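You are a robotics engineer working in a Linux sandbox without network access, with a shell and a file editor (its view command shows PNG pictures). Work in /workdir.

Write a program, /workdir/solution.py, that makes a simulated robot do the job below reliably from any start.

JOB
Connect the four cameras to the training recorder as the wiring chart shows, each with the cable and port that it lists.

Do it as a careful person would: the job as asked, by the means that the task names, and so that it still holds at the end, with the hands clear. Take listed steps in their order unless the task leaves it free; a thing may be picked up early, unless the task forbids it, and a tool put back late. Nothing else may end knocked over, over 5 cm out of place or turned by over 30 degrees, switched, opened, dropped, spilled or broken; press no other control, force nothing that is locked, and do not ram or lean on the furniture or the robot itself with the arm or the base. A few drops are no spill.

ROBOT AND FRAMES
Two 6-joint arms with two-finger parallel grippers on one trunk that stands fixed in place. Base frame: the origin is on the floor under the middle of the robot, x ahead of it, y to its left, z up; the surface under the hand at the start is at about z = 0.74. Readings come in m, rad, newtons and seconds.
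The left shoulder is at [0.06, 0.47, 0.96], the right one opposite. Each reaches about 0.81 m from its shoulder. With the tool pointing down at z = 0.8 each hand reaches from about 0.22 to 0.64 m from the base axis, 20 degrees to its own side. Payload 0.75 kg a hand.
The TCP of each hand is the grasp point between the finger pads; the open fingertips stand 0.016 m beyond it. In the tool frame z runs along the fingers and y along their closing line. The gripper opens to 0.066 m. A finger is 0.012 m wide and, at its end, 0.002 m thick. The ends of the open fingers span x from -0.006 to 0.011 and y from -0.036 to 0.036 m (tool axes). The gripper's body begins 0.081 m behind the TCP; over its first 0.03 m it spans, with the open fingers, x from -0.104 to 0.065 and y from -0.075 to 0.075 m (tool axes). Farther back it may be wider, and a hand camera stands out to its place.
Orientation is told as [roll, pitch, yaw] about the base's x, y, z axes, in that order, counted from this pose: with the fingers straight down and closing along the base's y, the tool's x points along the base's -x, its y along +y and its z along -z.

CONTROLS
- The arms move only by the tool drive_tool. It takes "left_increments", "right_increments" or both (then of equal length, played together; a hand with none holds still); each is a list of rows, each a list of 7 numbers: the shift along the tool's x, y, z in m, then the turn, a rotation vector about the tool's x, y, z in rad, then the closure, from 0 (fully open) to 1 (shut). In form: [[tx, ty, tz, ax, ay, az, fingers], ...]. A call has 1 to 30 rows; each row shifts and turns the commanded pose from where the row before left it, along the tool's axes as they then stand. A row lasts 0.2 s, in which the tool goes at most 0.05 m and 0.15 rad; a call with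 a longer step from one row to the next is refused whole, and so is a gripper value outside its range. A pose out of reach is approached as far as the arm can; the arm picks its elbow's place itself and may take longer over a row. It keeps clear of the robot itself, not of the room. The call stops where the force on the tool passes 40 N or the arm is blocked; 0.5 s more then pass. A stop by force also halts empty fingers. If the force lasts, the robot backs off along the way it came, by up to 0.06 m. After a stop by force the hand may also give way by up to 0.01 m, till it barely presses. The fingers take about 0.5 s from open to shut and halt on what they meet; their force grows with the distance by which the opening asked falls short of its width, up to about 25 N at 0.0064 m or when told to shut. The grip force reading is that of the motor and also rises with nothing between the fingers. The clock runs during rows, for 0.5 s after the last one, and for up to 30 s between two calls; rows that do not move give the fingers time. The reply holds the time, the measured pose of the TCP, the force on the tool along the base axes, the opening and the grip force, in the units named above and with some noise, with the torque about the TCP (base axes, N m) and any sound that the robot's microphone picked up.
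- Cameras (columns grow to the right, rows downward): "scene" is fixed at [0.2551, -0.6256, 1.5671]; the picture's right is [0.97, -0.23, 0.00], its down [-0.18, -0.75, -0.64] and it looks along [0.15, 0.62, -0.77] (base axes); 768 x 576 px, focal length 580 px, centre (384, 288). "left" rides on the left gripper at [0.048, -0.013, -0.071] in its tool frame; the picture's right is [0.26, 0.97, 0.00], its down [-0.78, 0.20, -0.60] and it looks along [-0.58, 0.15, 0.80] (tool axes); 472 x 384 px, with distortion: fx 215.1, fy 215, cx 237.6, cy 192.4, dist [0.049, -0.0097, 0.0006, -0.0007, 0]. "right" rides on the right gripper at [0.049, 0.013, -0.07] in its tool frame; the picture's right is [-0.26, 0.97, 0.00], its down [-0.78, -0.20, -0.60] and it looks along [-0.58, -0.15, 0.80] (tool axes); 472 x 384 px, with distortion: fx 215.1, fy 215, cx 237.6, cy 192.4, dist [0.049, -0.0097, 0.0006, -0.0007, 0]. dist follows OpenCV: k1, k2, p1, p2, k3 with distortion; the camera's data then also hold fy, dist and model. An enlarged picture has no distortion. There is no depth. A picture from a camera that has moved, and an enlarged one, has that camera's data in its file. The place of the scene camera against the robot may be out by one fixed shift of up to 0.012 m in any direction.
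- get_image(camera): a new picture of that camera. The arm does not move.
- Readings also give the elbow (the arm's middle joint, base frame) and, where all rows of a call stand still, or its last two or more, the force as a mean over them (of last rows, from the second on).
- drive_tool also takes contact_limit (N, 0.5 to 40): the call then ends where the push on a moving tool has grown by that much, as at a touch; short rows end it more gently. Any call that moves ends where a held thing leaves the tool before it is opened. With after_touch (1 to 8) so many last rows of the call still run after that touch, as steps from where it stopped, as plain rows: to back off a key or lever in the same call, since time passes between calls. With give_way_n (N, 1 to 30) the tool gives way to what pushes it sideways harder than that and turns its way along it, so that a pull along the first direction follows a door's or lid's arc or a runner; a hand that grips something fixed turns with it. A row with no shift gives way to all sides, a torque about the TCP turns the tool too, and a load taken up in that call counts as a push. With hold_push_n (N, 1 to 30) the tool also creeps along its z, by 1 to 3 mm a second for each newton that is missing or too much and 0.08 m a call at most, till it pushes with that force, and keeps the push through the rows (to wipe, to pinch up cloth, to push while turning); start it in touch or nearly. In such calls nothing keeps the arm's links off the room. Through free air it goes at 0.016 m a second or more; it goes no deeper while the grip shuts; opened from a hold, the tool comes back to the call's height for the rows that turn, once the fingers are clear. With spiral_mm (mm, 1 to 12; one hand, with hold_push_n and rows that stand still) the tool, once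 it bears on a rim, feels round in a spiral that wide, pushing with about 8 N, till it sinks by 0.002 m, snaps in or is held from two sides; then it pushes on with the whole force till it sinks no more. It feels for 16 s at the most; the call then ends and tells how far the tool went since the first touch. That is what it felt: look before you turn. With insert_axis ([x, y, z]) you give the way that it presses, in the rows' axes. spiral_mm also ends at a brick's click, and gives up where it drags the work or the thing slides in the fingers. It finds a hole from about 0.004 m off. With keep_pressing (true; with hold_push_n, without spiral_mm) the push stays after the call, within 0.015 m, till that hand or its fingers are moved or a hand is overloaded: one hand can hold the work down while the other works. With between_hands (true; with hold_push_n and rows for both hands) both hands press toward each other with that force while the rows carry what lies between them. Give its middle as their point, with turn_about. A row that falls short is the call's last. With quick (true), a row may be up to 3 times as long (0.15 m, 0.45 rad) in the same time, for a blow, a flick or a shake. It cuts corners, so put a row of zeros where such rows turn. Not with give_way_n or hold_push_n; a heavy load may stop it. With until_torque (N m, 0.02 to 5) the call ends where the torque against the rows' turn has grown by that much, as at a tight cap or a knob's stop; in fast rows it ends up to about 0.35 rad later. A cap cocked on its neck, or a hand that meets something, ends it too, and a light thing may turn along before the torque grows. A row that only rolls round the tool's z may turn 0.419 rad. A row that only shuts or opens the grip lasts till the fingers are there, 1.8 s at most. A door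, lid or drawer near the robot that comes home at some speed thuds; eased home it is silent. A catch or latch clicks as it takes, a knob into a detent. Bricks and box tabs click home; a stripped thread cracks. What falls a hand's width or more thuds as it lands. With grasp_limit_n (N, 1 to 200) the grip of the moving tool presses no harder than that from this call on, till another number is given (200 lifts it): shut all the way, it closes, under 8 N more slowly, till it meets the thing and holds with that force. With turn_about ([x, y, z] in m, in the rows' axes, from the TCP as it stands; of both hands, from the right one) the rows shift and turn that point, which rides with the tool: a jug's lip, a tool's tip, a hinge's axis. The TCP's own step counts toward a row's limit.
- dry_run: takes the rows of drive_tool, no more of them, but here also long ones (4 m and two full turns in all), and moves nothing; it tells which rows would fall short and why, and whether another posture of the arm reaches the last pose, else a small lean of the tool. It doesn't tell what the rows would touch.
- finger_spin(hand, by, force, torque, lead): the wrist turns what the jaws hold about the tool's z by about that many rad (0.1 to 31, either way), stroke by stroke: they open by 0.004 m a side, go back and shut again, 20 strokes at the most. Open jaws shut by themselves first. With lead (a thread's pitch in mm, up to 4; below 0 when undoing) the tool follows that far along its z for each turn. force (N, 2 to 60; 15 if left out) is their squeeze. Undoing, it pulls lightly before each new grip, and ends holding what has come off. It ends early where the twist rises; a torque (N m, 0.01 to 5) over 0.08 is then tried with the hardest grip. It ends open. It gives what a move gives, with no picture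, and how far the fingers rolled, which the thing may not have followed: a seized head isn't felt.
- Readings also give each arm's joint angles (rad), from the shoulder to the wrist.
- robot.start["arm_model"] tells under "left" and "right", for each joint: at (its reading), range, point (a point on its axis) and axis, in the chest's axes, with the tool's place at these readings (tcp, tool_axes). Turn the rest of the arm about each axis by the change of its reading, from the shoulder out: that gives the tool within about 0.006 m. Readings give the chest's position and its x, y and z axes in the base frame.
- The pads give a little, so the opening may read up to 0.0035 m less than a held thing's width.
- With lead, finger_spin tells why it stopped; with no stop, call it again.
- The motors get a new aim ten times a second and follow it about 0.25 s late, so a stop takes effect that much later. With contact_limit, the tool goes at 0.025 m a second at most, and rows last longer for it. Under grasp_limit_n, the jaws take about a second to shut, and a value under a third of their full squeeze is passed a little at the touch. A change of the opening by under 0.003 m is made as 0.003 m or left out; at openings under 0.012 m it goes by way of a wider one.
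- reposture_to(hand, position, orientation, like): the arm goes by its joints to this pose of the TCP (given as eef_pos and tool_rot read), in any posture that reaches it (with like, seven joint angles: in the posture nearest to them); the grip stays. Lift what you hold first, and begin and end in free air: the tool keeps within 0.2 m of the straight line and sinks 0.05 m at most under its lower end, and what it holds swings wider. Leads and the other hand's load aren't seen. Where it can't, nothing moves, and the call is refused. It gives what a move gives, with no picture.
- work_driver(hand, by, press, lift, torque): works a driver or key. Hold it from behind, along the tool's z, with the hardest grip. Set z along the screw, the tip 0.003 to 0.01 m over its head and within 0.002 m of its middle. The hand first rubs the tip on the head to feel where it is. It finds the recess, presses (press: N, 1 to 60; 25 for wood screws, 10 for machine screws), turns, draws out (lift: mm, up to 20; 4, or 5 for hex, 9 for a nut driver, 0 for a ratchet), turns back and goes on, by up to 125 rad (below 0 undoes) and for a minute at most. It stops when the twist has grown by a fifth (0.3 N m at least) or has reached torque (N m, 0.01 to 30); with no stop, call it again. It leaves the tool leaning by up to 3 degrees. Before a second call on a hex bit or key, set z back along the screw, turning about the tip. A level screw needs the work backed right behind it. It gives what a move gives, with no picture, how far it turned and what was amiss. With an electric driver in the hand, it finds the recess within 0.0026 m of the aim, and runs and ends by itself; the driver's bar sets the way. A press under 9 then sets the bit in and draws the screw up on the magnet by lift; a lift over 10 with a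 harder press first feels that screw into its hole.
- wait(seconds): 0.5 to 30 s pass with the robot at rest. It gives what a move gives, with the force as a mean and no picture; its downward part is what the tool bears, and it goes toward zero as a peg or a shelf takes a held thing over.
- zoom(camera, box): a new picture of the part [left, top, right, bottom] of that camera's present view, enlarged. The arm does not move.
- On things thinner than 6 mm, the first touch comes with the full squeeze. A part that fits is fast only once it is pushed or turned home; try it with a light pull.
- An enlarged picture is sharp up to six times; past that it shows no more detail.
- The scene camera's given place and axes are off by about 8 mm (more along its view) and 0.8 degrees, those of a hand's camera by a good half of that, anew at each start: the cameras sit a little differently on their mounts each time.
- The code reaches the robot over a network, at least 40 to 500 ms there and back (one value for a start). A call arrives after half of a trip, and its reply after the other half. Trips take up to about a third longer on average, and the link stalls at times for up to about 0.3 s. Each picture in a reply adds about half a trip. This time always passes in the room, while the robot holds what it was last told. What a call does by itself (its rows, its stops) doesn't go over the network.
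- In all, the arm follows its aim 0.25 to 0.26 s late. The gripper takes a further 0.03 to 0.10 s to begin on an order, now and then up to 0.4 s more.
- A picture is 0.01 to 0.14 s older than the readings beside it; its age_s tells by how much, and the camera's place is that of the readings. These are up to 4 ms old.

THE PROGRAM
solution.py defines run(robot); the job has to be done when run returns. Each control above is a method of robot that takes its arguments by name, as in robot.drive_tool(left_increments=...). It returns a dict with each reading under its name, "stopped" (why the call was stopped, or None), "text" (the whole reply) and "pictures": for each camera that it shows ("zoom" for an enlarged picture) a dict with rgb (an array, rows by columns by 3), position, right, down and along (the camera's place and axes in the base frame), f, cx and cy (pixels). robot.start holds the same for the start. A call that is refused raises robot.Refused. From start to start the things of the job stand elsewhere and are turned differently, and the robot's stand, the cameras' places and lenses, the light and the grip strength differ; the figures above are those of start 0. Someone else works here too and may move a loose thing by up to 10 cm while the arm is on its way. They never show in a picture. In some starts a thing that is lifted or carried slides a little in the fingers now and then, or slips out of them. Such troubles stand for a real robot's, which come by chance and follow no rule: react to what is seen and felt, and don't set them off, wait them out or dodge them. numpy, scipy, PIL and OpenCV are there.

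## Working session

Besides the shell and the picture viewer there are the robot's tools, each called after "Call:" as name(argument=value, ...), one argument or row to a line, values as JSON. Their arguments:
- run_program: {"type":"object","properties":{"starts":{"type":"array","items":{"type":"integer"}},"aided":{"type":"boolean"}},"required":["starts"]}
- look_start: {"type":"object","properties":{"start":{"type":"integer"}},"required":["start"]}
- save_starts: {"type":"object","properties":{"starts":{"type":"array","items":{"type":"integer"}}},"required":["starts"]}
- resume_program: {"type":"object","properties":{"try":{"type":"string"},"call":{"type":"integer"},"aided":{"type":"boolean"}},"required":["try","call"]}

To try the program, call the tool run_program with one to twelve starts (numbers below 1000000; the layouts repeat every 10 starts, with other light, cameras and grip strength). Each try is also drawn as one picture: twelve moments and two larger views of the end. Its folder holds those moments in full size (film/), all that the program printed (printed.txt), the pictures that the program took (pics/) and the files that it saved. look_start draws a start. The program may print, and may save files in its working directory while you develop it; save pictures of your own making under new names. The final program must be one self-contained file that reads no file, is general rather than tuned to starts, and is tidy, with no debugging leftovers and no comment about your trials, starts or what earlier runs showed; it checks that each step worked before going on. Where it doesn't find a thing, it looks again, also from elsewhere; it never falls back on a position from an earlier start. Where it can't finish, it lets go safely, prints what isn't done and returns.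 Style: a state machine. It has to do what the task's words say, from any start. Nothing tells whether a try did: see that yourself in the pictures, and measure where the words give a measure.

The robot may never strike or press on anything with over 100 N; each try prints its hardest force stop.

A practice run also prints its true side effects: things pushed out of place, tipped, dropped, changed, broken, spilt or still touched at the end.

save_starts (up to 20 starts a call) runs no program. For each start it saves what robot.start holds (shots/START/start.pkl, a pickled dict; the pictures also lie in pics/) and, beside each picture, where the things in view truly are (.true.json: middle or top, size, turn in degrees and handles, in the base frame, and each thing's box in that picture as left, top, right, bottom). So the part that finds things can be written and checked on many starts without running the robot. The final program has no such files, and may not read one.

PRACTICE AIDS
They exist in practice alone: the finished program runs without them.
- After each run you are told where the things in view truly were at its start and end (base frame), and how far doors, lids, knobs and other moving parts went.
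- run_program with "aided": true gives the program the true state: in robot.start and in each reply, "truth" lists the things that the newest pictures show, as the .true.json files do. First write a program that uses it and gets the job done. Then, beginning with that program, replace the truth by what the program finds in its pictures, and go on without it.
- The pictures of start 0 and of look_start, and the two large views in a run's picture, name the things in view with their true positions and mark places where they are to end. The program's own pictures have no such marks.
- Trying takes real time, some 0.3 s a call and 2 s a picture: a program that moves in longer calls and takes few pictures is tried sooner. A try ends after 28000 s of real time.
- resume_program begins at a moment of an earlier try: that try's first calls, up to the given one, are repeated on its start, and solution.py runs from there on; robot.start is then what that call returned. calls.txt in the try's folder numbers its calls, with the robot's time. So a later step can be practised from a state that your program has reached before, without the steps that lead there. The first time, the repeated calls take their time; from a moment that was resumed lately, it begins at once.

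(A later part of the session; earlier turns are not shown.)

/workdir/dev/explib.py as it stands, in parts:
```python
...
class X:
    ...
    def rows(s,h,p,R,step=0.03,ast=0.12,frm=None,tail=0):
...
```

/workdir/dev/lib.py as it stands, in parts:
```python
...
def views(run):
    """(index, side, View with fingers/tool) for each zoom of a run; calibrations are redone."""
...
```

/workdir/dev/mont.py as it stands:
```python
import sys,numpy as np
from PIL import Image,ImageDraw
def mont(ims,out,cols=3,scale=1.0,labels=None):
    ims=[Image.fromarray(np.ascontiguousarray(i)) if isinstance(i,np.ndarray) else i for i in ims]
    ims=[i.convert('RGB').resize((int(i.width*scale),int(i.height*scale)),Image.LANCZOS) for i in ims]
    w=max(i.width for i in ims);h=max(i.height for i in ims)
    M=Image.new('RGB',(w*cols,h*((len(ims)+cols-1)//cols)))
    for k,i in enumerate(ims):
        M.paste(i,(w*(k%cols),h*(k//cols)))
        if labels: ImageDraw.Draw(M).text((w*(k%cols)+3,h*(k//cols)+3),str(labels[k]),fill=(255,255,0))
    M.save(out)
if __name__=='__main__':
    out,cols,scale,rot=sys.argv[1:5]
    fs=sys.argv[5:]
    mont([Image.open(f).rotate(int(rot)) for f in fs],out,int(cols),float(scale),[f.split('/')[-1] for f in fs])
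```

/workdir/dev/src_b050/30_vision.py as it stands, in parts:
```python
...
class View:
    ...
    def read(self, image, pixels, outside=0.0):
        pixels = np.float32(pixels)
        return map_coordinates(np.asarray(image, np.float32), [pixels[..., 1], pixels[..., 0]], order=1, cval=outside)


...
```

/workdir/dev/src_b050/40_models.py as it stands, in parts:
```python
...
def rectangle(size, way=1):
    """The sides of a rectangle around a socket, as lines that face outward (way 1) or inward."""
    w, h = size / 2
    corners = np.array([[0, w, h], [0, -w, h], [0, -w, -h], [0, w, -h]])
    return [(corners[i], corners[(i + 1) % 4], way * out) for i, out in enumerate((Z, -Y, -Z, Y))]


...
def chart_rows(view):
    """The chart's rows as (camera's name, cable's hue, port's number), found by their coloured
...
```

```bash
cd /workdir && ls runs/055_start163/pics | head -50 | tr '\n' ' '; cat dev/pics.sh; cat src/30_vision.py
```

```text
000_left.json 000_left.png 000_right.json 000_right.png 000_scene.json 000_scene.png 005_zoom.json 005_zoom.png 010_zoom.json 010_zoom.png 013_zoom.json 013_zoom.png 015_zoom.json 015_zoom.png 017_zoom.json 017_zoom.png 020_zoom.json 020_zoom.png 022_zoom.json 022_zoom.png 025_zoom.json 025_zoom.png 027_zoom.json 027_zoom.png 031_zoom.json 031_zoom.png 034_zoom.json 034_zoom.png 036_zoom.json 036_zoom.png 038_zoom.json 038_zoom.png 041_zoom.json 041_zoom.png 043_zoom.json 043_zoom.png 046_zoom.json 046_zoom.png 048_zoom.json 048_zoom.png 049_zoom.json 049_zoom.png 052_zoom.json 052_zoom.png 053_zoom.json 053_zoom.png 057_zoom.json 057_zoom.png 058_zoom.json 058_zoom.png #!/bin/bash
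# usage: pics.sh RUN lo hi [regex] [cols] [scale] [max]
cd /workdir; d=$(ls -d runs/$1* | head -1)
python3 dev/mont.py /tmp/m.png ${5:-4} ${6:-0.45} 0 $(ls $d/v/* | awk -F'/' -v a=$2 -v b=$3 '{split($4,x,"_"); if (x[1]+0>=a && x[1]+0<=b) print}' | grep -E "${4:-.}" | head -${7:-12})
# ---------------------------------------------------------------- pictures

def chroma(rgb):
    """Colour as a complex number whose angle is the hue."""
    red, green, blue = np.moveaxis(rgb, -1, 0)
    return (red - (green + blue) / 2) + 0.866j * (green - blue)


class View:
    """An enlarged (so undistorted) picture with its camera's pose."""

    def __init__(self, picture, white=np.ones(3)):
        axes = orthonormal(np.c_[picture['right'], picture['down'], picture['along']])
        self.camera = Pose(picture['position'], axes)
        self.f = picture['f']
        self.centre = np.array([picture['cx'], picture['cy']]) - 0.5
        self.rgb = picture['rgb'].astype(np.float32) / np.float32(white)
        self.grey = self.rgb.mean(2)
        self.size = np.array(self.grey.shape[::-1])
        self.chroma = chroma(self.rgb)
        self.saturation = np.abs(self.chroma) / (self.rgb.max(2) + 20)
        self.coloured = self.saturation > 0.2
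        self.fingers = np.zeros(self.grey.shape, bool)
        self.near_finger = self.fingers

    def project(self, points):
        local = self.camera.inverse(points)
        return local[..., :2] / np.maximum(local[..., 2:], 1e-3) * self.f + self.centre

    def ray(self, pixels):
        flat = (np.asarray(pixels, float) - self.centre) / self.f
        return np.concatenate([flat, np.ones(flat.shape[:-1] + (1,))], -1) @ self.camera.R.T

    def hit(self, pixels, point, normal):
        """Where the pixels' rays meet a plane."""
        rays = self.ray(pixels)
        return self.camera.t + rays * ((point - self.camera.t) @ normal / (rays @ normal))[..., None]

    def scale(self, point):
        """Pixels to a metre at that point."""
        return self.f / max(self.camera.inverse(point)[2], 0.01)

    def inside(self, pixels, margin=3):
        return ((pixels >= margin) & (pixels <= self.size - 1 - margin)).all(-1)

    def mask(self, *solids):
        """The outline of convex solids, each given by its corners."""
        image = np.zeros(self.grey.shape, np.uint8)
        for corners in solids:
            pixels = np.clip(self.project(corners), -4000, 4000)
            cv2.fillConvexPoly(image, cv2.convexHull(np.int32(np.round(pixels))), 1)
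        return image > 0

    def read(self, image, pixels, outside=0.0):
        pixels = np.float32(pixels)
        return map_coordinates(np.asarray(image, np.float32), [pixels[..., 1], pixels[..., 0]], order=1, cval=outside)


def grow(mask, pixels):
    size = 2 * max(1, int(round(pixels))) + 1
    return cv2.dilate(np.uint8(mask), cv2.getStructuringElement(cv2.MORPH_ELLIPSE, (size, size))) > 0


class Edges:
    """Model points where an image should rise along the given picture directions.
    A double edge rises twice, at twin pixels before and after the point."""

    def __init__(self, points, normals, image, least, twin=0.0, either_way=False):
        self.points, self.normals, self.image, self.least = points, normals, image, least
        self.twin, self.either_way = np.broadcast_to(twin, len(points)), either_way

    def search(self, view, pose, reach):
        """The pixels where the edges really are, and which of them were found."""
        pixels, normals = view.project(pose(self.points)), self.normals
        steps = np.arange(-reach - 3, reach + 3.01, 0.5)
        along = normals[:, None, ::-1] * [-1, 1]

        def slope(shift):
            line = pixels[:, None] + normals[:, None] * (steps + shift[:, None])[..., None]
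            line = np.clip(line, 1, view.size - 2)
            profile = np.mean([view.read(self.image, line + k * along) for k in (-1, 0, 1)], 0)
            rise = 2 * gaussian_filter1d(profile, 1.8, axis=1, order=1)
            return np.abs(rise) if self.either_way else np.maximum(rise, 0)

        rise = slope(self.twin)
        if self.twin.any():
            rise = (np.sqrt(rise) + np.sqrt(slope(-self.twin))) ** 2 / 4
        peak = (rise >= np.roll(rise, 1, 1)) & (rise >= np.roll(rise, -1, 1)) & (np.abs(steps) <= reach)
        score = np.where(peak, np.sqrt(rise) * np.exp(-0.4 * (steps / reach) ** 2), 0)
        rows, best = np.arange(len(pixels)), np.clip(score.argmax(1), 1, len(steps) - 2)
        before, top, after = (rise[rows, best + k] for k in (-1, 0, 1))
        offset = steps[best] + 0.25 * np.clip((after - before) / np.maximum(2 * top - before - after, 1e-6), -1, 1)
        return pixels + normals * offset[:, None], peak[rows, best] & (top > self.least)


def straight_edges(view, pose, lines, hidden, spacing=4.0):
    """Points and picture normals along lines given as (start, end, outward direction)."""
    points, tangents, outward = [], [], []
    for start, end, out in lines:
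        length = np.linalg.norm(np.diff(view.project(pose([start, end])), axis=0))
        for share in np.linspace(0.12, 0.88, int(np.clip(length / spacing, 3, 30))):
            points.append(start + (end - start) * share)
            tangents.append(unit(end - start))
            outward.append(out)
    points = np.array(points)
    pixels = view.project(pose(points))
    normals = unit(view.project(pose(points + np.array(tangents) * MM)) - pixels)[:, ::-1] * [-1, 1]
    across = ((view.project(pose(points + np.array(outward) * MM)) - pixels) * normals).sum(1)
    seen = view.inside(pixels) & (view.read(hidden, pixels, 1) < 0.5)
    return points[seen], (normals * np.sign(across)[:, None])[seen], np.abs(across)[seen] / MM


class Fit:
    """A model's pose as fitted to a picture: how many edge points agree, and what share."""

    def __init__(self, pose, count=0, share=0.0):
        self.pose, self.count, self.share = pose, count, share


def fit_edges(view, model, pose, spread, reaches, prior=None):
    """Move the pose until the edges that model(view, pose) gives lie on the picture's.
    spread holds how far (m, rad; own axes) the truth is likely to be from the prior."""
    prior, stiffness, fit = prior or pose, np.diag(1 / np.square(spread)), Fit(pose)
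    for reach in reaches:
        groups = [edges for edges in model(view, pose) if len(edges.points)]
        if not groups:
            return Fit(pose)
        targets, found = map(np.concatenate, zip(*(g.search(view, pose, reach) for g in groups)))
        points = np.concatenate([g.points for g in groups])[found]
        normals, targets = np.concatenate([g.normals for g in groups])[found], targets[found]
        if len(points) < 6:
            return Fit(pose)
        for width in (reach / 1.5, reach / 2.5, reach / 3, reach / 3):
            seen = view.camera.inverse @ pose
            local = seen(points)
            miss = ((targets - local[:, :2] / local[:, 2:] * view.f - view.centre) * normals).sum(1)
            pull = np.c_[normals, -(normals * local[:, :2]).sum(1) / local[:, 2]] * view.f / local[:, 2:] @ seen.R
            J = np.c_[pull, np.cross(points, pull)]
            weights = 1 / (1 + (miss / width) ** 2) ** 2 / max(1.0, width) ** 2
            pose = pose.nudged(np.linalg.solve(J.T * weights @ J + stiffness,
                                               J.T * weights @ miss + stiffness @ pose.step_to(prior)))
        count = int((np.abs(miss) < 1.2).sum())
        fit = Fit(pose, count, count / len(found))
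    return fit
```

```bash
cd /workdir && cat src/40_models.py
```

```text
# ---------------------------------------------------------------- the fingers as seen

TIP_FRONT, TIP_BACK, TIP_Z = -2 * MM, 8 * MM, 16 * MM


def finger_corners(side, width, length):
    """A finger's wedge (tool frame): inner front, inner back, outer back and outer
    front corner at its end, then the same that far up."""
    end = np.array([[TIP_FRONT, 0, TIP_Z], [TIP_BACK, 0, TIP_Z],
                    [TIP_BACK, 1.8 * MM, TIP_Z], [TIP_FRONT, 1.8 * MM, TIP_Z]])
    flare = np.array([[-0.331, 0.091, -1], [0.209, 0.091, -1], [0.209, 0.431, -1], [-0.331, 0.431, -1]])
    return (np.vstack([end, end + flare * length]) + Y * width / 2) * [1, side, 1]


def finger_model(width):
    def model(view, tool):
        lines = []
        for side in (1, -1):
            c = finger_corners(side, width, 22 * MM)
            lines += [(c[0], c[4], -X - side * Y), (c[0], c[1], Z - side * Y), (c[2], c[6], X + side * Y)]
        points, normals, _ = straight_edges(view, tool, lines, np.zeros_like(view.fingers))
        return [Edges(points, normals, 80 * np.log(view.grey + 10), 10)]
    return model


# ---------------------------------------------------------------- plugs

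# A plug's frame lies where its boot meets its clear nose: x to the nose, z to the latch.
BOOT_LENGTH, BOOT_WIDTH, BOOT_HEIGHT = 23.3 * MM, 13.85 * MM, 11 * MM
NOSE_LENGTH, CONE_LENGTH = 13.5 * MM, 10 * MM
CONE_END, BOOT_MIDDLE, NOSE_TIP = -X * (BOOT_LENGTH + CONE_LENGTH), -X * BOOT_LENGTH / 2, X * NOSE_LENGTH
LYING_Z = TABLE_Z + BOOT_HEIGHT / 2
VIVID = 0.27


def plug_solids():
    """Corner points of the boot, the cone behind it, the nose and a stub of cable."""
    signs = np.array([[a, b, c] for a in (1, -1) for b in (1, -1) for c in (1, -1)])
    arc = np.linspace(0, np.pi / 2, 5)
    octant = np.array([[np.cos(e) * np.cos(a), np.cos(e) * np.sin(a), np.sin(e)] for e in arc for a in arc])
    corner = np.array([BOOT_LENGTH, BOOT_WIDTH, BOOT_HEIGHT]) / 2 + (octant - 1) * 2 * MM
    boot = (corner[None] * signs[:, None]).reshape(-1, 3) - X * BOOT_LENGTH / 2
    nose = np.vstack([np.c_[np.full(4, x), signs[:4, 1:] * (np.array([5.87, 4.03]) - cut) * MM]
                      for x, cut in ((0, 0), (NOSE_LENGTH - 0.9 * MM, 0), (NOSE_LENGTH, 0.9))])
    circle = np.linspace(0, 2 * np.pi, 24, endpoint=False)

    def round_part(*rings):
        return np.vstack([np.c_[np.full(24, x), r * np.cos(circle), r * np.sin(circle)] for x, r in rings])

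    end = -BOOT_LENGTH - CONE_LENGTH
    return (boot, round_part((-BOOT_LENGTH, 4.78 * MM), (end, 3.4 * MM)), nose,
            round_part((end, 2.7 * MM), (end - 6 * MM, 2.7 * MM)))


BOOT, CONE, NOSE, STUB = plug_solids()
FEELER, BENDS = lattice(np.arange(-24, 0, 2), [-1.5, 0, 1.5], [0]) * MM, np.arange(-40, 41, 4) * DEG
FEELERS = np.array([FEELER @ turn(Z * bend).T for bend in BENDS])


def pitched(angle):
    """A plug's turn about the middle of its boot, nose down."""
    return Pose(BOOT_MIDDLE, turn(Y * angle)) @ Pose(-BOOT_MIDDLE)


def rolled(angle):
    """A plug's turn about its own length."""
    return Pose(R=turn(X * angle))


def rise_for(roll):
    """How much higher a plug lies for being rolled."""
    return -rolled(roll)(BOOT)[:, 2].min() - BOOT_HEIGHT / 2


def roll_of(plug):
    """How far a plug is rolled from lying flat."""
    return half_wrap(np.arctan2(plug.R[2, 1], plug.R[2, 2]))


def silhouette(view, pose, solid, spacing=3.5):
    """Points around a convex solid's outline, with their outward picture normals."""
    pixels = view.project(pose(solid))
    first = cv2.convexHull(np.float32(pixels), clockwise=False, returnPoints=False)[:, 0]
    second = np.roll(first, -1)
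    sides = pixels[second] - pixels[first]
    lengths = np.linalg.norm(sides, axis=1) + 1e-9
    starts = np.r_[0, np.cumsum(lengths)]
    marks = np.arange(0, starts[-1], max(spacing, starts[-1] / 200))
    k = np.searchsorted(starts, marks, 'right') - 1
    share = ((marks - starts[k]) / lengths[k])[:, None]
    return solid[first[k]] * (1 - share) + solid[second[k]] * share, unit(sides[k])[:, ::-1] * [1, -1]


def plug_model(cable, hidden, with_nose=True):
    def model(view, pose):
        tint = -np.real(view.chroma * np.exp(-1j * cable.hue))
        boot, cone, nose, stub = (view.mask(pose(solid)) for solid in (BOOT, CONE, NOSE, STUB))
        from_behind = pose.inverse(view.camera.t)[0] < 0
        parts = [(BOOT, cone if from_behind else cone | nose, tint, 4), (CONE, boot | stub, tint, 4)]
        if with_nose:
            parts.append((NOSE, boot | view.fingers, view.grey, 2.5))
        groups = []
        for solid, others, image, least in parts:
            points, normals = silhouette(view, pose, solid)
            pixels = view.project(pose(points))
            seen = view.inside(pixels) & (view.read(grow(others | hidden, 2), pixels, 1) < 0.5)
            groups.append(Edges(points[seen], normals[seen], image, least, either_way=solid is NOSE))
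        return groups
    return model


def plug_evidence(view, cable):
    """1 where the cable's colour shows, -1 where it does not, less where something may hide it."""
    evidence = np.where(cable.pixels(view), 1.0, np.where(view.coloured, -0.3, -1.0))
    return np.float32(np.where(view.fingers, 0, evidence))


def match_plug(view, evidence, pose, shift):
    """Slide the plug's outline over the evidence by up to shift (m): the best score
    (1 is perfect) and the pose there."""
    scale = view.scale(pose.t)
    shrink = min(1.0, 1500 / scale)
    solids = [view.project(pose(solid)) * shrink for solid in (BOOT, CONE, STUB, NOSE)]
    rim, slide = max(2, int(3 * MM * scale * shrink)), int(shift * scale * shrink) + 1
    corner = np.floor(np.vstack(solids).min(0)) - rim
    size = np.int32(np.vstack(solids).max(0) - corner) + rim + 2
    if size.max() > 400:
        return -1.0, pose
    masks = []
    for pixels in solids:
        masks.append(np.zeros(size[::-1], np.uint8))
        cv2.fillConvexPoly(masks[-1], cv2.convexHull(np.int32((pixels - corner) * 16)), 1, shift=4)
    boot, cone, stub, nose = (mask > 0 for mask in masks)
    body = boot | cone | stub
    if pose.inverse(view.camera.t)[0] > 0:
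        body &= ~nose
    around = (grow(boot | cone, rim) | nose) & ~body & ~grow(stub, 1)
    template = np.float32(body / max(body.sum(), 1) - around / max(around.sum(), 1)) / 2
    warp = np.c_[np.eye(2) * shrink, slide - corner]
    window = cv2.warpAffine(evidence, warp, tuple(map(int, size + 2 * slide)))
    _, score, _, best = cv2.minMaxLoc(cv2.matchTemplate(window, template, cv2.TM_CCORR))
    return score, pose.shifted(view.camera.R[:, :2] @ (np.array(best) - slide) / (shrink * scale))


def best_heading(view, evidence, middle, headings, shift):
    """The score and pose of the lying plug that best matches around a boot's middle."""
    score, pose = max((match_plug(view, evidence, level(middle, heading) @ Pose(X * BOOT_LENGTH / 2), shift)
                       for heading in headings), key=lambda match: match[0])
    return score, Pose(view.hit(view.project(pose.t), middle, Z), pose.R)


def trace_cable(view, evidence, plug, length):
    """Poses on the cable behind a lying plug, a centimetre apart and facing the way to the plug.
    The trace passes under other cables, and keeps off the way it has come."""
    poses, sure = [plug @ Pose(CONE_END)], 1
    while len(poses) <= min(length, sure + 4):
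        points = poses[-1](FEELERS)
        found = view.read(evidence, view.project(points), -1)
        if len(poses) > 6:
            found = np.where(cKDTree([pose.t for pose in poses[:-4]]).query(points)[0] < 5 * MM, np.minimum(found, 0), found)
        scores = found.mean(1) - 0.2 * np.abs(BENDS)
        if scores.max() < -0.6:
            break
        poses.append(poses[-1] @ level([0, 0, 0], BENDS[scores.argmax()]) @ Pose(-X * 0.01))
        sure = len(poses) if scores.max() > 0.1 else sure
    return poses[:sure]


def find_cable(view, cable, spot, reach):
    """The pose of a stretch of cable within reach to either side of a spot, or None."""
    evidence, stretch = plug_evidence(view, cable), (FEELER + X * 0.013) * [1, 1.5, 1]
    ways = [(spot @ level(Y * aside, bend), 10 * abs(aside) + 0.2 * abs(bend))
            for aside in np.arange(-reach, reach, 0.7 * MM) for bend in np.arange(-24, 25, 6) * DEG]
    score, way = max(((view.read(evidence, view.project(way(stretch)), -1).mean() - doubt, way)
                      for way, doubt in ways), key=lambda match: match[0])
    return way if score > 0.3 else None


def find_plugs(view, cable):
    """The lying plugs of a cable, as (score, pose)."""
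    evidence = plug_evidence(view, cable)
    coloured = cv2.morphologyEx(np.uint8(evidence > 0), cv2.MORPH_CLOSE, np.ones((3, 3)))
    thickness = cv2.distanceTransform(coloured, cv2.DIST_L2, 5)
    peaks = np.argwhere((thickness > 2.5) & (thickness >= cv2.dilate(thickness, np.ones((7, 7)))))
    tried, plugs = [], []
    for row, column in sorted(peaks, key=lambda peak: -thickness[tuple(peak)]):
        middle = view.hit([column, row], Z * LYING_Z, Z)
        if not 4.2 * MM < thickness[row, column] / view.scale(middle) < 13 * MM or len(tried) > 9:
            continue
        vivid = np.median(view.saturation[max(row - 3, 0):row + 4, max(column - 3, 0):column + 4]) > VIVID
        if vivid and all(np.linalg.norm(middle - other) > 13 * MM for other in tried):
            tried.append(middle)
            _, rough = best_heading(view, evidence, middle, np.arange(0, 360, 20) * DEG, 7 * MM)
            for heading in (rough.heading, rough.heading + np.pi):
                score, pose = best_heading(view, evidence, rough(BOOT_MIDDLE), heading + np.arange(-12, 13, 4) * DEG, 5 * MM)
                plugs.append((score - 0.04 * (5 - len(trace_cable(view, evidence, pose, 4))), pose))
    plugs.sort(key=lambda plug: -plug[0])
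    return [(score, pose) for k, (score, pose) in enumerate(plugs) if score > 0.5
            and all(np.linalg.norm(pose(BOOT_MIDDLE) - other(BOOT_MIDDLE)) > 12 * MM for _, other in plugs[:k])]


def fit_plug(view, cable, rough, shift, span, earlier=None):
    """Measure a loose plug within shift (m) and span (degrees) of a rough pose. It may be rolled, or rest on cables;
    an earlier measurement of it is one more guess."""
    def fitted(pose):
        return fit_edges(view, model, pose, [0.01] * 3 + [0.2, 0.08, 0.2], (10, 7, 5, 3, 2, 2))

    evidence, model, best = plug_evidence(view, cable), plug_model(cable, view.fingers), Fit(rough)
    for rise, pitch in ((0, 0), (7, 0), (7, 0.25), (7, -0.25), (16, 0), (16, 0.3), (28, 0), (-7, 0)):
        middle = view.hit(view.project(rough(BOOT_MIDDLE)), rough.t + Z * rise * MM, Z)
        score, pose = best_heading(view, evidence, middle, rough.heading + np.arange(-span, span + 1, 4) * DEG, shift)
        for roll in (0, 35, -35, 80) if score > 0.45 else ():
            fit = fitted(pose @ pitched(pitch) @ rolled(roll * DEG))
            best = fit if fit.count > 1.07 * best.count else best
        if best.share > 0.7:
            break
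    if earlier and np.linalg.norm(earlier.t - rough.t) < 0.06:
        score, pose = match_plug(view, evidence, earlier, max(shift, 0.01))
        best = max([best] + [fitted(pose)] * (score > 0.45), key=lambda fit: fit.count)
    return best


# ---------------------------------------------------------------- sockets

# A socket's frame lies in the middle of its mouth: x into it, z up.
HOLE, RIM, FRAME = np.array([12.9, 9.05]) * MM, 0.84 * MM, np.array([19.7, 18.15]) * MM
SOCKET_Z = TABLE_Z + 32 * MM


def rectangle(size, way=1):
    """The sides of a rectangle around a socket, as lines that face outward (way 1) or inward."""
    w, h = size / 2
    corners = np.array([[0, w, h], [0, -w, h], [0, -w, -h], [0, w, -h]])
    return [(corners[i], corners[(i + 1) % 4], way * out) for i, out in enumerate((Z, -Y, -Z, Y))]


def socket_model(framed, hidden):
    def model(view, pose):
        points, normals, scale = straight_edges(view, pose, rectangle(HOLE + RIM), hidden)
        groups = [Edges(points, normals, view.grey, 2, twin=scale * RIM / 2)]
        if framed:
            points, normals, _ = straight_edges(view, pose, rectangle(FRAME, -1), hidden)
            groups.append(Edges(points, normals, view.grey, 4))
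        return groups
    return model


def face_picture(view, pose, ys, zs, image=None, outside=0.0):
    """The face around a socket seen squarely; rows run down through zs, columns through ys."""
    y, z = np.meshgrid(ys, zs)
    pixels = view.project(pose(np.stack([0 * y, y, z], -1)))
    return view.read(view.grey if image is None else image, pixels, outside)


def masked_match(image, seen, template):
    """Normalised correlation over the seen pixels alone, and the share of the template that they cover."""
    def total(a, b):
        return cv2.matchTemplate(np.float32(a), np.float32(b), cv2.TM_CCORR).astype(float)

    image, ones = (image - image[seen].mean()) * seen if seen.any() else image * 0, np.ones_like(template)
    count = np.maximum(total(seen, ones), 1)
    a, b = total(image, ones), total(seen, template)
    spread = (total(image ** 2, ones) - a ** 2 / count + 4 * count) * (total(seen, template ** 2) - b ** 2 / count)
    match = (total(image, template) - a * b / count) / np.sqrt(np.maximum(spread, 1e-3))
    return match, count / template.size


def match_sockets(view, pose, framed, hidden, reach, pitch=0.3 * MM):
    """Slide a socket's pattern over the face by up to reach (sideways, up and down):
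    the places where it matches as (score, pose), the best first."""
    half = int(12 * MM / pitch)
    ys, zs = (np.arange(half + int(r / pitch), -half - int(r / pitch) - 1, -1) * pitch for r in reach)
    y, z = np.abs(np.meshgrid(*[np.arange(-half, half + 1) * pitch] * 2))

    def within(size):
        return (y < size[0] / 2) & (z < size[1] / 2)

    template = (within(FRAME) | (not framed)) - 0.5 * within(HOLE + 2 * RIM) - 0.5 * within(HOLE)
    match, cover = masked_match(face_picture(view, pose, ys, zs),
                                face_picture(view, pose, ys, zs, hidden, 1) < 0.01, template)
    score = np.float32(match * np.minimum(cover / 0.4, 1))
    peaks = np.argwhere((score > 0.55) & (score >= cv2.dilate(score, np.ones((half, half)))))
    places = [(score[r, c], pose @ Pose([0, ys[c + half], zs[r + half]])) for r, c in peaks]
    return sorted(places, key=lambda place: -place[0])


# ---------------------------------------------------------------- writing

def lettering(ink, rows, columns):
    """The letters whose middles lie within those rows and columns of an ink picture, cut out and
    brought to a standard size; None if there are none or some may be hidden (not a number)."""
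    unknown, zone = np.isnan(ink), np.s_[rows[0]:rows[1], columns[0]:columns[1]]
    if unknown[zone].mean() > 0.5:
        return None
    ground, peak = np.nanpercentile(ink[zone], [40, 98])
    if peak - ground < 25:
        return None
    ink = np.clip(np.nan_to_num((ink - ground) / (peak - ground)), 0, 1)
    _, labels, boxes, middles = cv2.connectedComponentsWithStats(np.uint8(ink > 0.5))
    height = rows[1] - rows[0]
    chosen = [k for k in range(1, len(boxes)) if boxes[k, 3] > 0.4 * height
              and rows[0] < middles[k, 1] < rows[1] and columns[0] < middles[k, 0] < columns[1]]
    if not chosen:
        return None
    letters = np.isin(labels, chosen)
    x, y, w, h = cv2.boundingRect(np.uint8(letters))
    surroundings = np.pad(unknown, ((1, 1), (h // 3, h // 3)))[y:y + h + 2, x:x + w + 2 * (h // 3)]
    if h > 1.5 * height or surroundings.any() or min(x, y, ink.shape[1] - x - w, ink.shape[0] - y - h) == 0:
        return None
    cut = cv2.resize((ink * grow(letters, 1))[y:y + h, x:x + w], (64, 24), interpolation=cv2.INTER_AREA)
    cut = cv2.GaussianBlur(cut, (0, 0), 1.2).ravel()
    return unit(cut - cut.mean())


def socket_mark(view, pose, framed):
    """The number under a recorder's port, or the name over a camera's."""
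    ys, zs = np.arange(120, -120, -1) * 0.4 * MM, (np.arange(40, -40, -1) * 0.4 + (-20 if framed else 25)) * MM
    face = face_picture(view, pose, ys, zs, np.where(view.fingers, np.nan, view.grey), np.nan)
    if framed:
        return lettering(face[14:], (6, 46), (95, 145))
    return lettering(255 - face, (15, 65), (15, 225))


def chart_rows(view):
    """The chart's rows as (camera's name, cable's hue, port's number), found by their coloured
    bars, and the angles by which those seem to slant."""
    wall, marks = Pose(view.camera.t + X * 0.4), np.arange(420, -420, -1) * MM
    channels = [face_picture(view, wall, marks, marks, np.where(view.fingers, np.nan, view.rgb[..., k]), np.nan)
                for k in range(3)]
    rgb = np.dstack(channels)
    colour = np.nan_to_num(np.ptp(rgb / np.nanmedian(rgb / rgb.mean(2, keepdims=True), (0, 1)), axis=2))
    strong = np.uint8(colour > 0.25 * (np.nan_to_num(rgb.max(2)) + 20))
    rows, slants = [], []
    for outline in cv2.findContours(cv2.morphologyEx(strong, cv2.MORPH_CLOSE, np.ones((1, 21))),
                                    cv2.RETR_LIST, cv2.CHAIN_APPROX_SIMPLE)[0]:
        middle, (length, height), angle = cv2.minAreaRect(outline)
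        if length < height:
            length, height, angle = height, length, angle - 90
        if length < 80 or not 3.5 < length / height < 10 or cv2.contourArea(outline) < 0.65 * length * height:
            continue
        slants.append(half_wrap(angle * DEG))
        axes = turn(Z * slants[-1])[:2, :2] * [length / 160, height / 28]
        strip = cv2.warpAffine(rgb, np.c_[axes, middle - axes @ [220, 32]], (440, 64),
                               flags=cv2.INTER_LINEAR | cv2.WARP_INVERSE_MAP, borderValue=(np.nan,) * 3)
        paper = np.nanpercentile(strip[:, 305:330], 75, axis=(0, 1))
        ink = 255 - 255 * strip.max(2) / paper.max()
        name, number = lettering(ink[:, :138], (16, 48), (25, 135)), lettering(ink[:, 302:], (14, 50), (10, 90))
        if name is not None and number is not None:
            rows.append((name, np.angle(np.nanmean(chroma(strip[20:44, 145:295] / paper))), number))
    return rows, slants
```

```bash
cd /workdir && python3 dev/mont.py /tmp/m.png 4 0.42 0 $(ls runs/055_start163/pics/0{13,15,17,20,22,25,27,31,34,36,38,41}_zoom.png); cat src/50_hand.py
```

```text
# ---------------------------------------------------------------- hands and what they see

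def zoom_box(picture, local, factor):
    """The box that enlarges a camera's view around a point given in its own axes."""
    size = np.array(picture['rgb'].shape[1::-1])
    middle = local[:2] / max(local[2], 0.01) * picture['f'] + [picture['cx'], picture['cy']]
    corner = np.clip(middle - size / factor / 2, 0, size - size / factor)
    return [float(value) for value in (*corner, *(corner + size / factor))]


class Hand(Arm):
    """An arm with the camera that rides on its gripper."""

    def __init__(self, robot, side, readings):
        super().__init__(robot, side, readings)
        self.lens = robot.start['pictures'][side]
        self.mount = self.pose.inverse @ View(self.lens).camera
        self.offset, self.finger_share, self.tilt, self.white = Pose(), 0.6, np.zeros(3), np.ones(3)
        self.obstacles = [STAND]

    @property
    def eye(self):
        """Where the camera really is on the tool."""
        return Pose(R=turn(self.tilt)) @ self.mount @ self.offset

    def can(self, pose, gap=4 * MM, spare=0.0):
        """Whether the tool reaches the pose and stays clear of everything there.
        The robot itself keeps it off the stand, going by the readings."""
        q = self.posture(pose, spare)
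        return (q is not None and clearance(self.obstacles, pose(GRIPPER)) > gap
                and clearance([STAND], self.chain.forward(q - self.bias)[0](GRIPPER)) > gap + 4 * MM)

    def route(self, q, goal, height):
        """Poses that rise to that height or more, swing over and come down on the goal; None if there are none."""
        start = self.chain.forward(q)[0]
        lowest = max(height, min(start.t[2], goal.t[2]))
        floor = min(lowest, max(height, TABLE_Z + 0.1)) - 0.012
        for z in lowest + np.arange(0, 0.3, 0.025):
            up, over = (pose.shifted(Z * max(0, z - pose.t[2])) for pose in (start, goal))
            rise = start.line_to(up, 0.02, 0.1) if up.t[2] > start.t[2] else []
            fall = over.line_to(goal, 0.02, 0.1) if over.t[2] > goal.t[2] else []
            first, last = self.chain.track(q, rise), self.posture(over, -5 * MM)
            if first is None or last is None or rise and not self.can(up, -1, -5 * MM):
                continue
            way = self.chain.swing(first[-1], last)
            gap = min(0.02, *(clearance(self.obstacles, pose(LADEN_GRIPPER)) - 2 * MM for pose in (up, over)))
            if all(pose.t[2] > floor and clearance(self.obstacles, pose(LADEN_GRIPPER)) > gap for pose in way):
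                return rise + way + fall
        return None

    def go(self, goal, height=0.0):
        """Travel to the goal, by way of an easy pose if need be; True if the tool got there."""
        if not self.can(goal, 0, -5 * MM):
            dbg('no route: bad goal', fmt(goal))  #D
            return False
        way = self.route(self.joints, goal, height)
        for y, z in ((0.2, 0.86), (0.3, 0.92), (0.15, 1.0)):
            if way is None:
                via = tool_pose([0.35, y * self.sign, z])
                legs = self.route(self.joints, via, height), self.route(self.posture(via), goal, height)
                way = legs[0] + legs[1] if all(legs) else None
        if way is None: dbg('no route', fmt(self.pose), fmt(goal))  #D
        return way is not None and self.move(way) and self.pose.distance(goal)[0] < 0.02

    def look(self, point, factor):
        """An enlarged picture around a point, with the fingers marked in it."""
        box = zoom_box(self.lens, (self.pose @ self.eye).inverse(point), factor)
        view = View(self.robot.zoom(camera=self.side, box=box)['pictures']['zoom'], self.white)
        view.angles = self.angles_for(view.camera @ self.mount.inverse)
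        view.tool = self.chain.forward(view.angles + self.bias)[0]
        view.camera = view.tool @ self.eye
        near, far = (view.mask(view.tool(finger_corners(side, self.width - 0.8 * MM, 55 * MM)))
                     for side in (-self.sign, self.sign))
        view.near_finger, view.fingers = grow(near, 2), grow(near | far, 2)
        return view

    def vantage(self, point, distance, slope, heading=0.0, lean=0.0):
        """The tool's pose from which the camera sees a point just clear of the fingertips, along
        a line that rises by slope from straight down and leans toward the arm's own side."""
        tool = tool_pose(np.zeros(3), heading, slope - 13 * DEG)
        tool = tool.shifted(-tool_pose(point, heading, slope).R[:, 2] * distance - tool(self.mount.t))
        return Pose(point, turn(-X * self.sign * lean)) @ tool

    def close_vantages(self, point, wish=0):
        """Poses from which to look closely at a socket there, first those that face the wished way (degrees)."""
        ways = lattice([0.15, 0.18, 0.21], [48, 40, 32, 56], [0, 15, -15, 30, -30])
        for distance, slope, heading in sorted(ways, key=lambda way: np.abs(way - [0.15, 48, wish]) @ [30, 0.08, 0.08]):
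            pose = self.vantage(point, distance, slope * DEG, heading * DEG)
            if self.can(pose, 0.012) and self.posture(pose)[4] > 0.25:
                yield pose

    def calibrate(self):
        """Over the bare bench: find where the camera sits against the fingertips, and its tint.
        True if the fingers' outline fits well."""
        view = self.look(self.pose(Z * TIP_Z), 1.6)
        guesses = lattice([-7, 0, 7], [-7, 0, 7], [-14, -7, 0, 7, 14]) * MM @ view.camera.R.T
        best = max((fit_edges(view, finger_model(self.width), view.tool.shifted(guess), [8 * MM] * 3 + [0.4 * DEG] * 3,
                              (20, 14, 9, 5, 3, 2), view.tool) for guess in guesses), key=lambda fit: fit.share)
        dbg('fingers', best.count, round(best.share, 2))  #D
        if best.share > self.finger_share:
            self.offset, self.finger_share = self.mount.inverse @ best.pose.inverse @ view.camera, best.share
        bench = view.rgb[~view.fingers & (view.grey > 80) & (view.rgb.max(2) < 245) & (view.saturation < 0.3)]
        if len(bench) > 1000:
            self.white = self.white * np.median(bench / bench.mean(1, keepdims=True), 0)
        return best.share > 0.93


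# ---------------------------------------------------------------- the things of the job

COLOUR_NAMES = {'red': 0, 'orange': 25, 'yellow': 55, 'green': 135, 'blue': 215, 'purple': 265, 'pink': 320}


class Socket:
    """A socket that the chart names."""

    def __init__(self, name, mark, framed, cable):
        self.name, self.mark, self.framed, self.cable = name, mark, framed, cable
        self.pose, self.measured = None, False
        self.begun, self.filled, self.setbacks = False, False, {'left': 0, 'right': 0}

    @property
    def boxes(self):
        """The device around the socket, and the plug in it."""
        pose = level(np.r_[self.pose.t[:2], SOCKET_Z], self.pose.heading)
        plug = [(pose, [-0.045, -0.007, -0.007], [0, 0.007, 0.006])] * self.filled
        if self.framed:
            return plug + [(pose, [0, -0.076, -1], [0.2, 0.076, 0.025])]
        return plug + [(pose, [0, -0.049, -1], [0.12, 0.049, 0.039]), (pose, [0.002, -0.04, 0], [0.12, 0.04, 0.09]),
                       (pose, [-0.008, -0.036, 0.06], [0.14, 0.036, 0.118])]


class Cable:
    """A row of the chart: a cable, known by its hue, and its two sockets."""

    def __init__(self, row, hues):
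        camera, self.hue, port = row
        gaps = wrap(np.array(hues) - self.hue) / 2
        self.hues = (gaps[gaps < -1e-6].max(initial=-35 * DEG), gaps[gaps > 1e-6].min(initial=35 * DEG))
        self.name = min(COLOUR_NAMES, key=lambda name: abs(wrap(COLOUR_NAMES[name] * DEG - self.hue)))
        self.sockets = [Socket(f"the {self.name} cable's camera", camera, False, self),
                        Socket(f"the {self.name} cable's recorder port", port, True, self)]
        self.roll, self.tried, self.laid = 0.0, [], []
        self.turn, self.lane = 0, None

    @property
    def open_sockets(self):
        return [socket for socket in self.sockets if socket.measured and not socket.filled]

    @property
    def twisted(self):
        """Whether its loose plug would roll over when let go."""
        return abs(self.roll) > 22 * DEG

    @property
    def seats(self):
        return [socket.pose for socket in self.sockets if socket.filled]

    def pixels(self, view):
        offset = np.angle(view.chroma * np.exp(-1j * self.hue))
        return view.coloured & (offset > self.hues[0]) & (offset < self.hues[1])


def identify_sockets(view, sockets, faces, reach):
    """Those of the sockets that show near the given faces, each known by its mark: {socket: pose}."""
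    found = {}
    for framed in {socket.framed for socket in sockets}:
        places = [place for face in faces for place in match_sockets(view, face, framed, view.fingers, reach, 0.6 * MM)]
        tried = []
        for score, pose in sorted(places, key=lambda place: -place[0]):
            pixel, scale = view.project(pose.t), view.scale(pose.t)
            if any(np.linalg.norm(pixel - other) < 8 * MM * scale for other in tried):
                continue
            tried.append(pixel)
            fit = fit_edges(view, socket_model(framed, view.fingers), pose, [0.04] * 3 + [0.06] * 3, (5, 4, 3, 3, 2, 2))
            if fit.share < 0.6:
                continue
            kin = [socket for socket in sockets if socket.framed == framed]
            mark = socket_mark(view, fit.pose, framed)
            if mark is not None:
                kin.sort(key=lambda socket: -(socket.mark @ mark))
                if kin[0].mark @ mark > max(0.6, kin[1].mark @ mark + 0.15):
                    found.setdefault(kin[0], fit.pose)
            elif score > 0.85 and not framed:
                for socket in kin:
                    if socket.pose and np.linalg.norm(socket.pose.t - fit.pose.t) < 0.045:
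                        found.setdefault(socket, fit.pose)
    return found


class Sight:
    """A socket's pose as a hand's camera saw it, and how far off (m, rad) that is likely to be."""

    def __init__(self, hand, view, socket, pose, shift, angle):
        self.hand, self.angles, self.socket, self.seen = hand, view.angles, socket, view.camera.inverse @ pose
        self.doubt = np.repeat([shift, angle], 3)

    @property
    def pose(self):
        return self.hand.chain.forward(self.angles + self.hand.bias)[0] @ self.hand.eye @ self.seen


def reconcile(hands, sights):
    """Find the joints' bias, the cameras' tilt and the sockets' poses that explain the sights best,
    given that all sockets are level, at one height, and face much the same way."""
    sockets = list(dict.fromkeys(sight.socket for sight in sights))
    count, first = len(sockets), 9 * len(hands)
    values = np.concatenate([np.r_[hand.bias, hand.tilt] for hand in hands]
                            + [np.r_[socket.pose.t[:2], socket.pose.heading] for socket in sockets])
    prior = block_diag(np.diag(np.tile([1 / 2.5] * 6 + [1 / 0.5] * 3, len(hands))),
                       np.kron(np.eye(count) - 1 / count, [0, 0, 1 / 0.7])) / DEG
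    for tolerance in (1000, 20, 6, 3, 2, 2):
        slopes, misses = [prior], [prior @ values]
        for sight in sights:
            h, s = 9 * hands.index(sight.hand), first + 3 * sockets.index(sight.socket)
            tool, J = sight.hand.chain.forward(sight.angles + sight.hand.bias)
            seen, slope = tool @ sight.hand.eye @ sight.seen, np.zeros((6, len(values)))
            slope[:, h:h + 6], slope[3:, h + 6:h + 9], slope[[0, 1, 5], [s, s + 1, s + 2]] = J, tool.R, -1
            slope[:3, h:h + 9] += np.cross(slope[3:, h:h + 9].T, seen.t - tool.t).T
            miss = np.r_[seen.t - [*values[s:s + 2], SOCKET_Z], turn_vector(seen.R @ turn(-Z * values[s + 2]))]
            weight = 1 / np.hypot(sight.doubt, miss / tolerance)
            slopes.append(slope * weight[:, None])
            misses.append(miss * weight)
        values = values - np.linalg.lstsq(np.vstack(slopes), np.concatenate(misses), rcond=None)[0]
        for hand, errors in zip(hands, values[:first].reshape(-1, 9)):
            hand.bias, hand.tilt = errors[:6], errors[6:]
    for socket, (x, y, heading) in zip(sockets, values[first:].reshape(-1, 3)):
        socket.pose = level([x, y, SOCKET_Z], heading)
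    dbg('reconciled', len(sights), 'rms', round(float(np.sqrt(np.mean(np.square(misses[1:])))), 2), 'last', np.round(miss / np.repeat([MM, DEG], 3), 1), np.round(np.r_[sight.hand.bias, sight.hand.tilt] / DEG, 1))  #D
```

View /tmp/m.png

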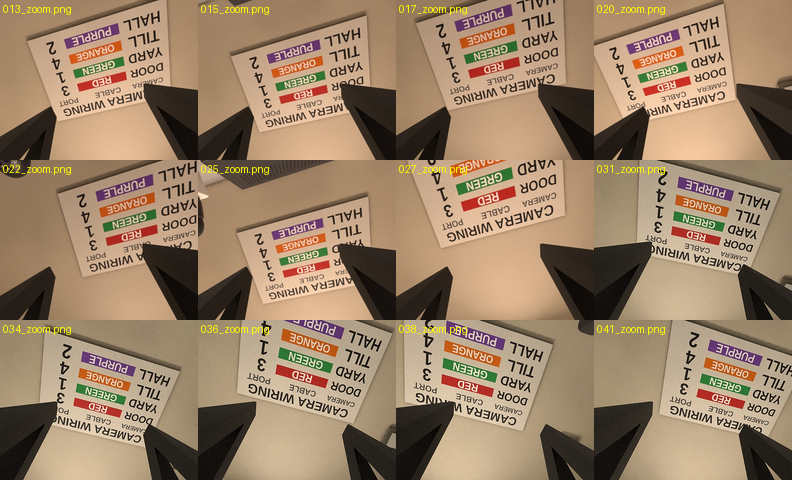

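```bash
cd /workdir && cat dev/lib.py; cat dev/logwrap.py; cat dev/xcommon.py
```

```text
import pickle,glob,sys,os,json
import numpy as np,cv2
np.set_printoptions(precision=1,suppress=True,linewidth=220)
src=''.join(open(f).read() for f in sorted(glob.glob('/workdir/src/*.py')))
exec(compile(src,'src','exec'),globals())
exec(open('/workdir/dev/xcommon.py').read(),globals())
sys.path.insert(0,'/workdir/dev')
from mont import mont
def load(run):
    d=glob.glob(f'/workdir/runs/{run}*')[0]
    return pickle.load(open(d+"/log.pkl","rb"))[:2]
def pic(reply,cam='zoom'):
    p=dict(reply['pictures'][cam])
    if isinstance(p['rgb'],bytes): p['rgb']=cv2.imdecode(np.frombuffer(p['rgb'],np.uint8),1)
    return p
def views(run):
    """(index, side, View with fingers/tool) for each zoom of a run; calibrations are redone."""
    start,log=load(run); rd=dict(start)
    class Rb:
        def zoom(s,camera,box): return {'pictures':{'zoom':pic(s.e[3])}}
    rb=Rb(); rb.start=start; H={s:Hand(rb,s,rd) for s in('left','right')}; done=set(); out=[]
    for i,e in enumerate(log):
        if e[1]: continue
        if e[0]=='zoom' and e[2]['camera']!='scene':
            rb.e=e; h=H[e[2]['camera']]
            if h.side not in done:
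                if h.calibrate(): done.add(h.side)
            out.append((i+1,h.side,(lambda h=h,e=e,r=dict(rd),o=h.offset,w=h.white:_look(rb,h,e,r,o,w))))
        elif e[0]!='dry_run': rd.update(e[3])
    return out,H
def _look(rb,h,e,r,o,w):
    rb.e=e; h.readings=r; h.offset,h.white=o,w
    return h.look(np.array([.4,0,.75]),2)
dbg=say=shot=checkpoint=lambda *a,**k:None
import io as _io
class _U(pickle.Unpickler):
    def persistent_load(s,n): return globals()[n]
def snap(run,idx=None):
    d=glob.glob(f'/workdir/runs/{run}*')[0]
    start,log,snaps=pickle.load(open(d+'/log.pkl','rb'))
    k=sorted(snaps)[0] if idx is None else idx
    return _U(_io.BytesIO(snaps[k][1])).load()
class Replay:
    """view(i): the View of call i with the calibration of the last snapshot before it; .job is that snapshot."""
    def __init__(s,run):
        s.dir=glob.glob(f'/workdir/runs/{run}*')[0]
        s.start,s.log,s.snaps=pickle.load(open(s.dir+'/log.pkl','rb'))
        s.lines=[(int(l[1:l.index(']')]),l[l.index(']')+1:].strip()) for l in open(s.dir+'/dbg.txt') if l.startswith('[')]
        s.base=s.lines[0][0] if s.lines[0][1].startswith('-- survey') or s.lines[0][1].startswith('-- inspect') else 0
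    def zoom(s,camera,box): return {'pictures':{'zoom':pic(s.e[3])}}
    def view(s,i):
        k=max(k for k in s.snaps if k<=i); s.job=_U(_io.BytesIO(s.snaps[k][1])).load()
        for h in s.job.hands:
            if isinstance(h.offset,np.ndarray): h.offset=Pose(h.offset)
        rd=s.job.hand.readings
        for e in s.log[k-s.base:i-s.base]:
            if e[0]!='zoom': rd.update(e[3])
        s.e=s.log[i-1-s.base]; s.hand=[h for h in s.job.hands if h.side==s.e[2]['camera']][0]; s.hand.robot=s
        return s.hand.look(np.array([.4,0,.75]),2)
    def cable(s,i):
        import re
        t=[t for n,t in s.lines if n<=i and re.match(r'## (pick|tug)|grasp',t)][-1]
        return [c for c in s.job.cables if c.name in t][0]
def unfmt(t):
    import re
    a,b=[np.array(x.split(),float) for x in re.findall(r'\[([^\]]*)\]',t)[-2:]]
    return Pose(a/1e3,Rotation.from_euler('ZYX',b,degrees=True).as_matrix())


# ---- development wrapper
import pickle as _pk, time as _tm, io as _io, glob as _gl, copy as _cp, os as _os
np.set_printoptions(precision=3,suppress=True,linewidth=250,legacy='1.25')
class _Log:
    def __init__(s,r): s.r=r; s.start=r.start; s.Refused=r.Refused; s.log=[]; s.base=0; s.snaps={}
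    def __getattr__(s,n):
        if n.startswith('__'): raise AttributeError(n)
        f=getattr(s.r,n)
        def g(**k):
            try: o=f(**k)
            except s.Refused as e:
                dbg('REFUSED',n,e); raise
            q={a:b for a,b in o.items() if a not in('pictures','text')}
            q['pictures']={c:{**p,'rgb':cv2.imencode('.png',p['rgb'])[1].tobytes()} for c,p in o.get('pictures',{}).items()}
            s.log.append((n,'',k,q))
            if o.get('stopped'): dbg('   [stopped]',o['stopped'][:150])
            for l in o.get('text','').split('\n'):
                if any(w in l for w in('sound','heard','click','thud','microphone','short','reach')) or (n=='drive_tool' and l.strip() and not l.startswith(('left','right','chest','time_s','stops so far','stopped in'))): dbg('   [text]',l[:200])
            return o
        return g
_LOG=None
def _n(): return _LOG.base+len(_LOG.log) if _LOG else 0
def dbg(*a):
    with open('dbg.txt','a') as f: print(f'[{_n()}]',*a,file=f)
def say(*a): dbg('##',*a)
def shot(view,name,*plugs,socket=None):
    _os.makedirs('v',exist_ok=True); overlay(view,f'v/{_n():04d}_{name}',plugs,socket)
def checkpoint(job,state):
    dbg('--',state.__name__,'t',round(job.hand.readings['time_s']),'cpu',round(_tm.process_time()))
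    if state.__name__ in('survey','inspect'):
        keep=job.views,job.pick; job.views,job.pick=[],None
        for h in job.hands: h.robot=None
        rd=job.hand.readings; rd.pop('pictures',None)
        _LOG.snaps[_n()]=(state.__name__,_flat(job))
        for h in job.hands: h.robot=_LOG
        job.views,job.pick=keep
class _P(_pk.Pickler):
    def persistent_id(s,o): return o.__name__ if isinstance(o,type) and o.__name__ in globals() and globals()[o.__name__] is o and o.__module__==Job.__module__ else None
    def reducer_override(s,o):
        if type(o).__module__==Job.__module__ and not isinstance(o,type): return (object.__new__,(type(o),),o.__dict__)
        return NotImplemented
class _U(_pk.Unpickler):
    def persistent_load(s,n): return globals()[n]
def _flat(o):
    b=_io.BytesIO(); _P(b).dump(o); return b.getvalue()
_run=run
def run(robot):
    global _LOG
    _LOG=r=_Log(robot)
    try:
        if 'RESUME' in globals():
            for RES in RESUME:
                start,log,snaps=_pk.load(open(_gl.glob(f'/workdir/runs/{RES[0]}*')[0]+'/log.pkl','rb'))
                if abs(_U(_io.BytesIO(snaps[RES[1]][1])).load().hand.readings['time_s']-robot.start['time_s'])<1.5: break
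            else: raise SystemExit('no snapshot')
            r.start=start; r.base=RES[1]; name,flat=snaps[RES[1]]
            job=Job(r); old=_U(_io.BytesIO(flat)).load(); job.__dict__.update(old.__dict__)
            for h in job.hands:
                h.robot=r
                if isinstance(h.offset,np.ndarray): h.offset=Pose(h.offset)
            state=getattr(job,name)
            if 'resumed' in globals(): state=resumed(job) or None
            while state:
                checkpoint(job,state); state=state()
        else: _run(r)
    finally: _pk.dump((r.start,r.log,r.snaps),open('log.pkl','wb'))


def overlay(view,name,plugs=(),socket=None,S=1.5):
    im=cv2.resize(np.uint8(np.clip(view.rgb,0,255)),None,fx=S,fy=S,interpolation=cv2.INTER_CUBIC)
    px=lambda P:np.int32(((view.project(P)+0.5)*S-0.5)*16)
    for plug in plugs:
        for s in(BOOT,CONE,NOSE): cv2.polylines(im,[cv2.convexHull(px(plug(s)))],True,(0,0,255),1,cv2.LINE_AA,4)
    if socket is not None:
        for sz in(HOLE,HOLE+2*RIM): cv2.polylines(im,[px(socket(np.array([l[0] for l in rectangle(sz)])))],True,(255,0,0),1,cv2.LINE_AA,4)
    cv2.imwrite(name+'.jpg',im[::-1,::-1,::-1])
def fmt(p): return f'{np.round(p.t*1e3,1)} ypr {np.round(Rotation.from_matrix(p.R).as_euler("ZYX",degrees=True),1)}'
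```

```bash
cd /workdir && cat > dev/ch1.py <<'E'
exec(open('/workdir/dev/lib.py').read())
vs,H=views(sys.argv[1])
ims=[]
_let=lettering
def lettering(ink,rows,columns):
    r=_let(ink,rows,columns)
    zone=np.s_[rows[0]:rows[1], columns[0]:columns[1]]
    g,p=np.nanpercentile(ink[zone],[40,98])
    im=np.uint8(255*np.clip(np.nan_to_num((ink-g)/(p-g),nan=.5),0,1))
    im=cv2.cvtColor(im,cv2.COLOR_GRAY2BGR); cv2.rectangle(im,(columns[0],rows[0]),(columns[1],rows[1]),(0,255,0) if r is not None else (0,0,255))
    ims.append(im); return r
rowsim=[]
for i,side,f in vs:
    if not int(sys.argv[2])<=i<=int(sys.argv[3]): continue
    ims.clear(); rows,sl=chart_rows(f()); print(i,len(rows),len(sl))
    if ims:
        im=np.hstack(ims); im=np.pad(im,((0,4),(0,max(0,1110-im.shape[1])),(0,0)))[:,:1110]; rowsim.append(im)
cv2.imwrite('/tmp/m.png',np.vstack(rowsim))
E
python3 dev/ch1.py 055_start163 9 37 | tr '\n' ';'
```

```text
10 1 2;12 0 3;14 1 3;16 2 4;18 0 4;20 1 4;22 0 2;25 0 3;27 2 2;29 0 3;31 1 4;33 0 3;35 2 3;37 0 2;
```

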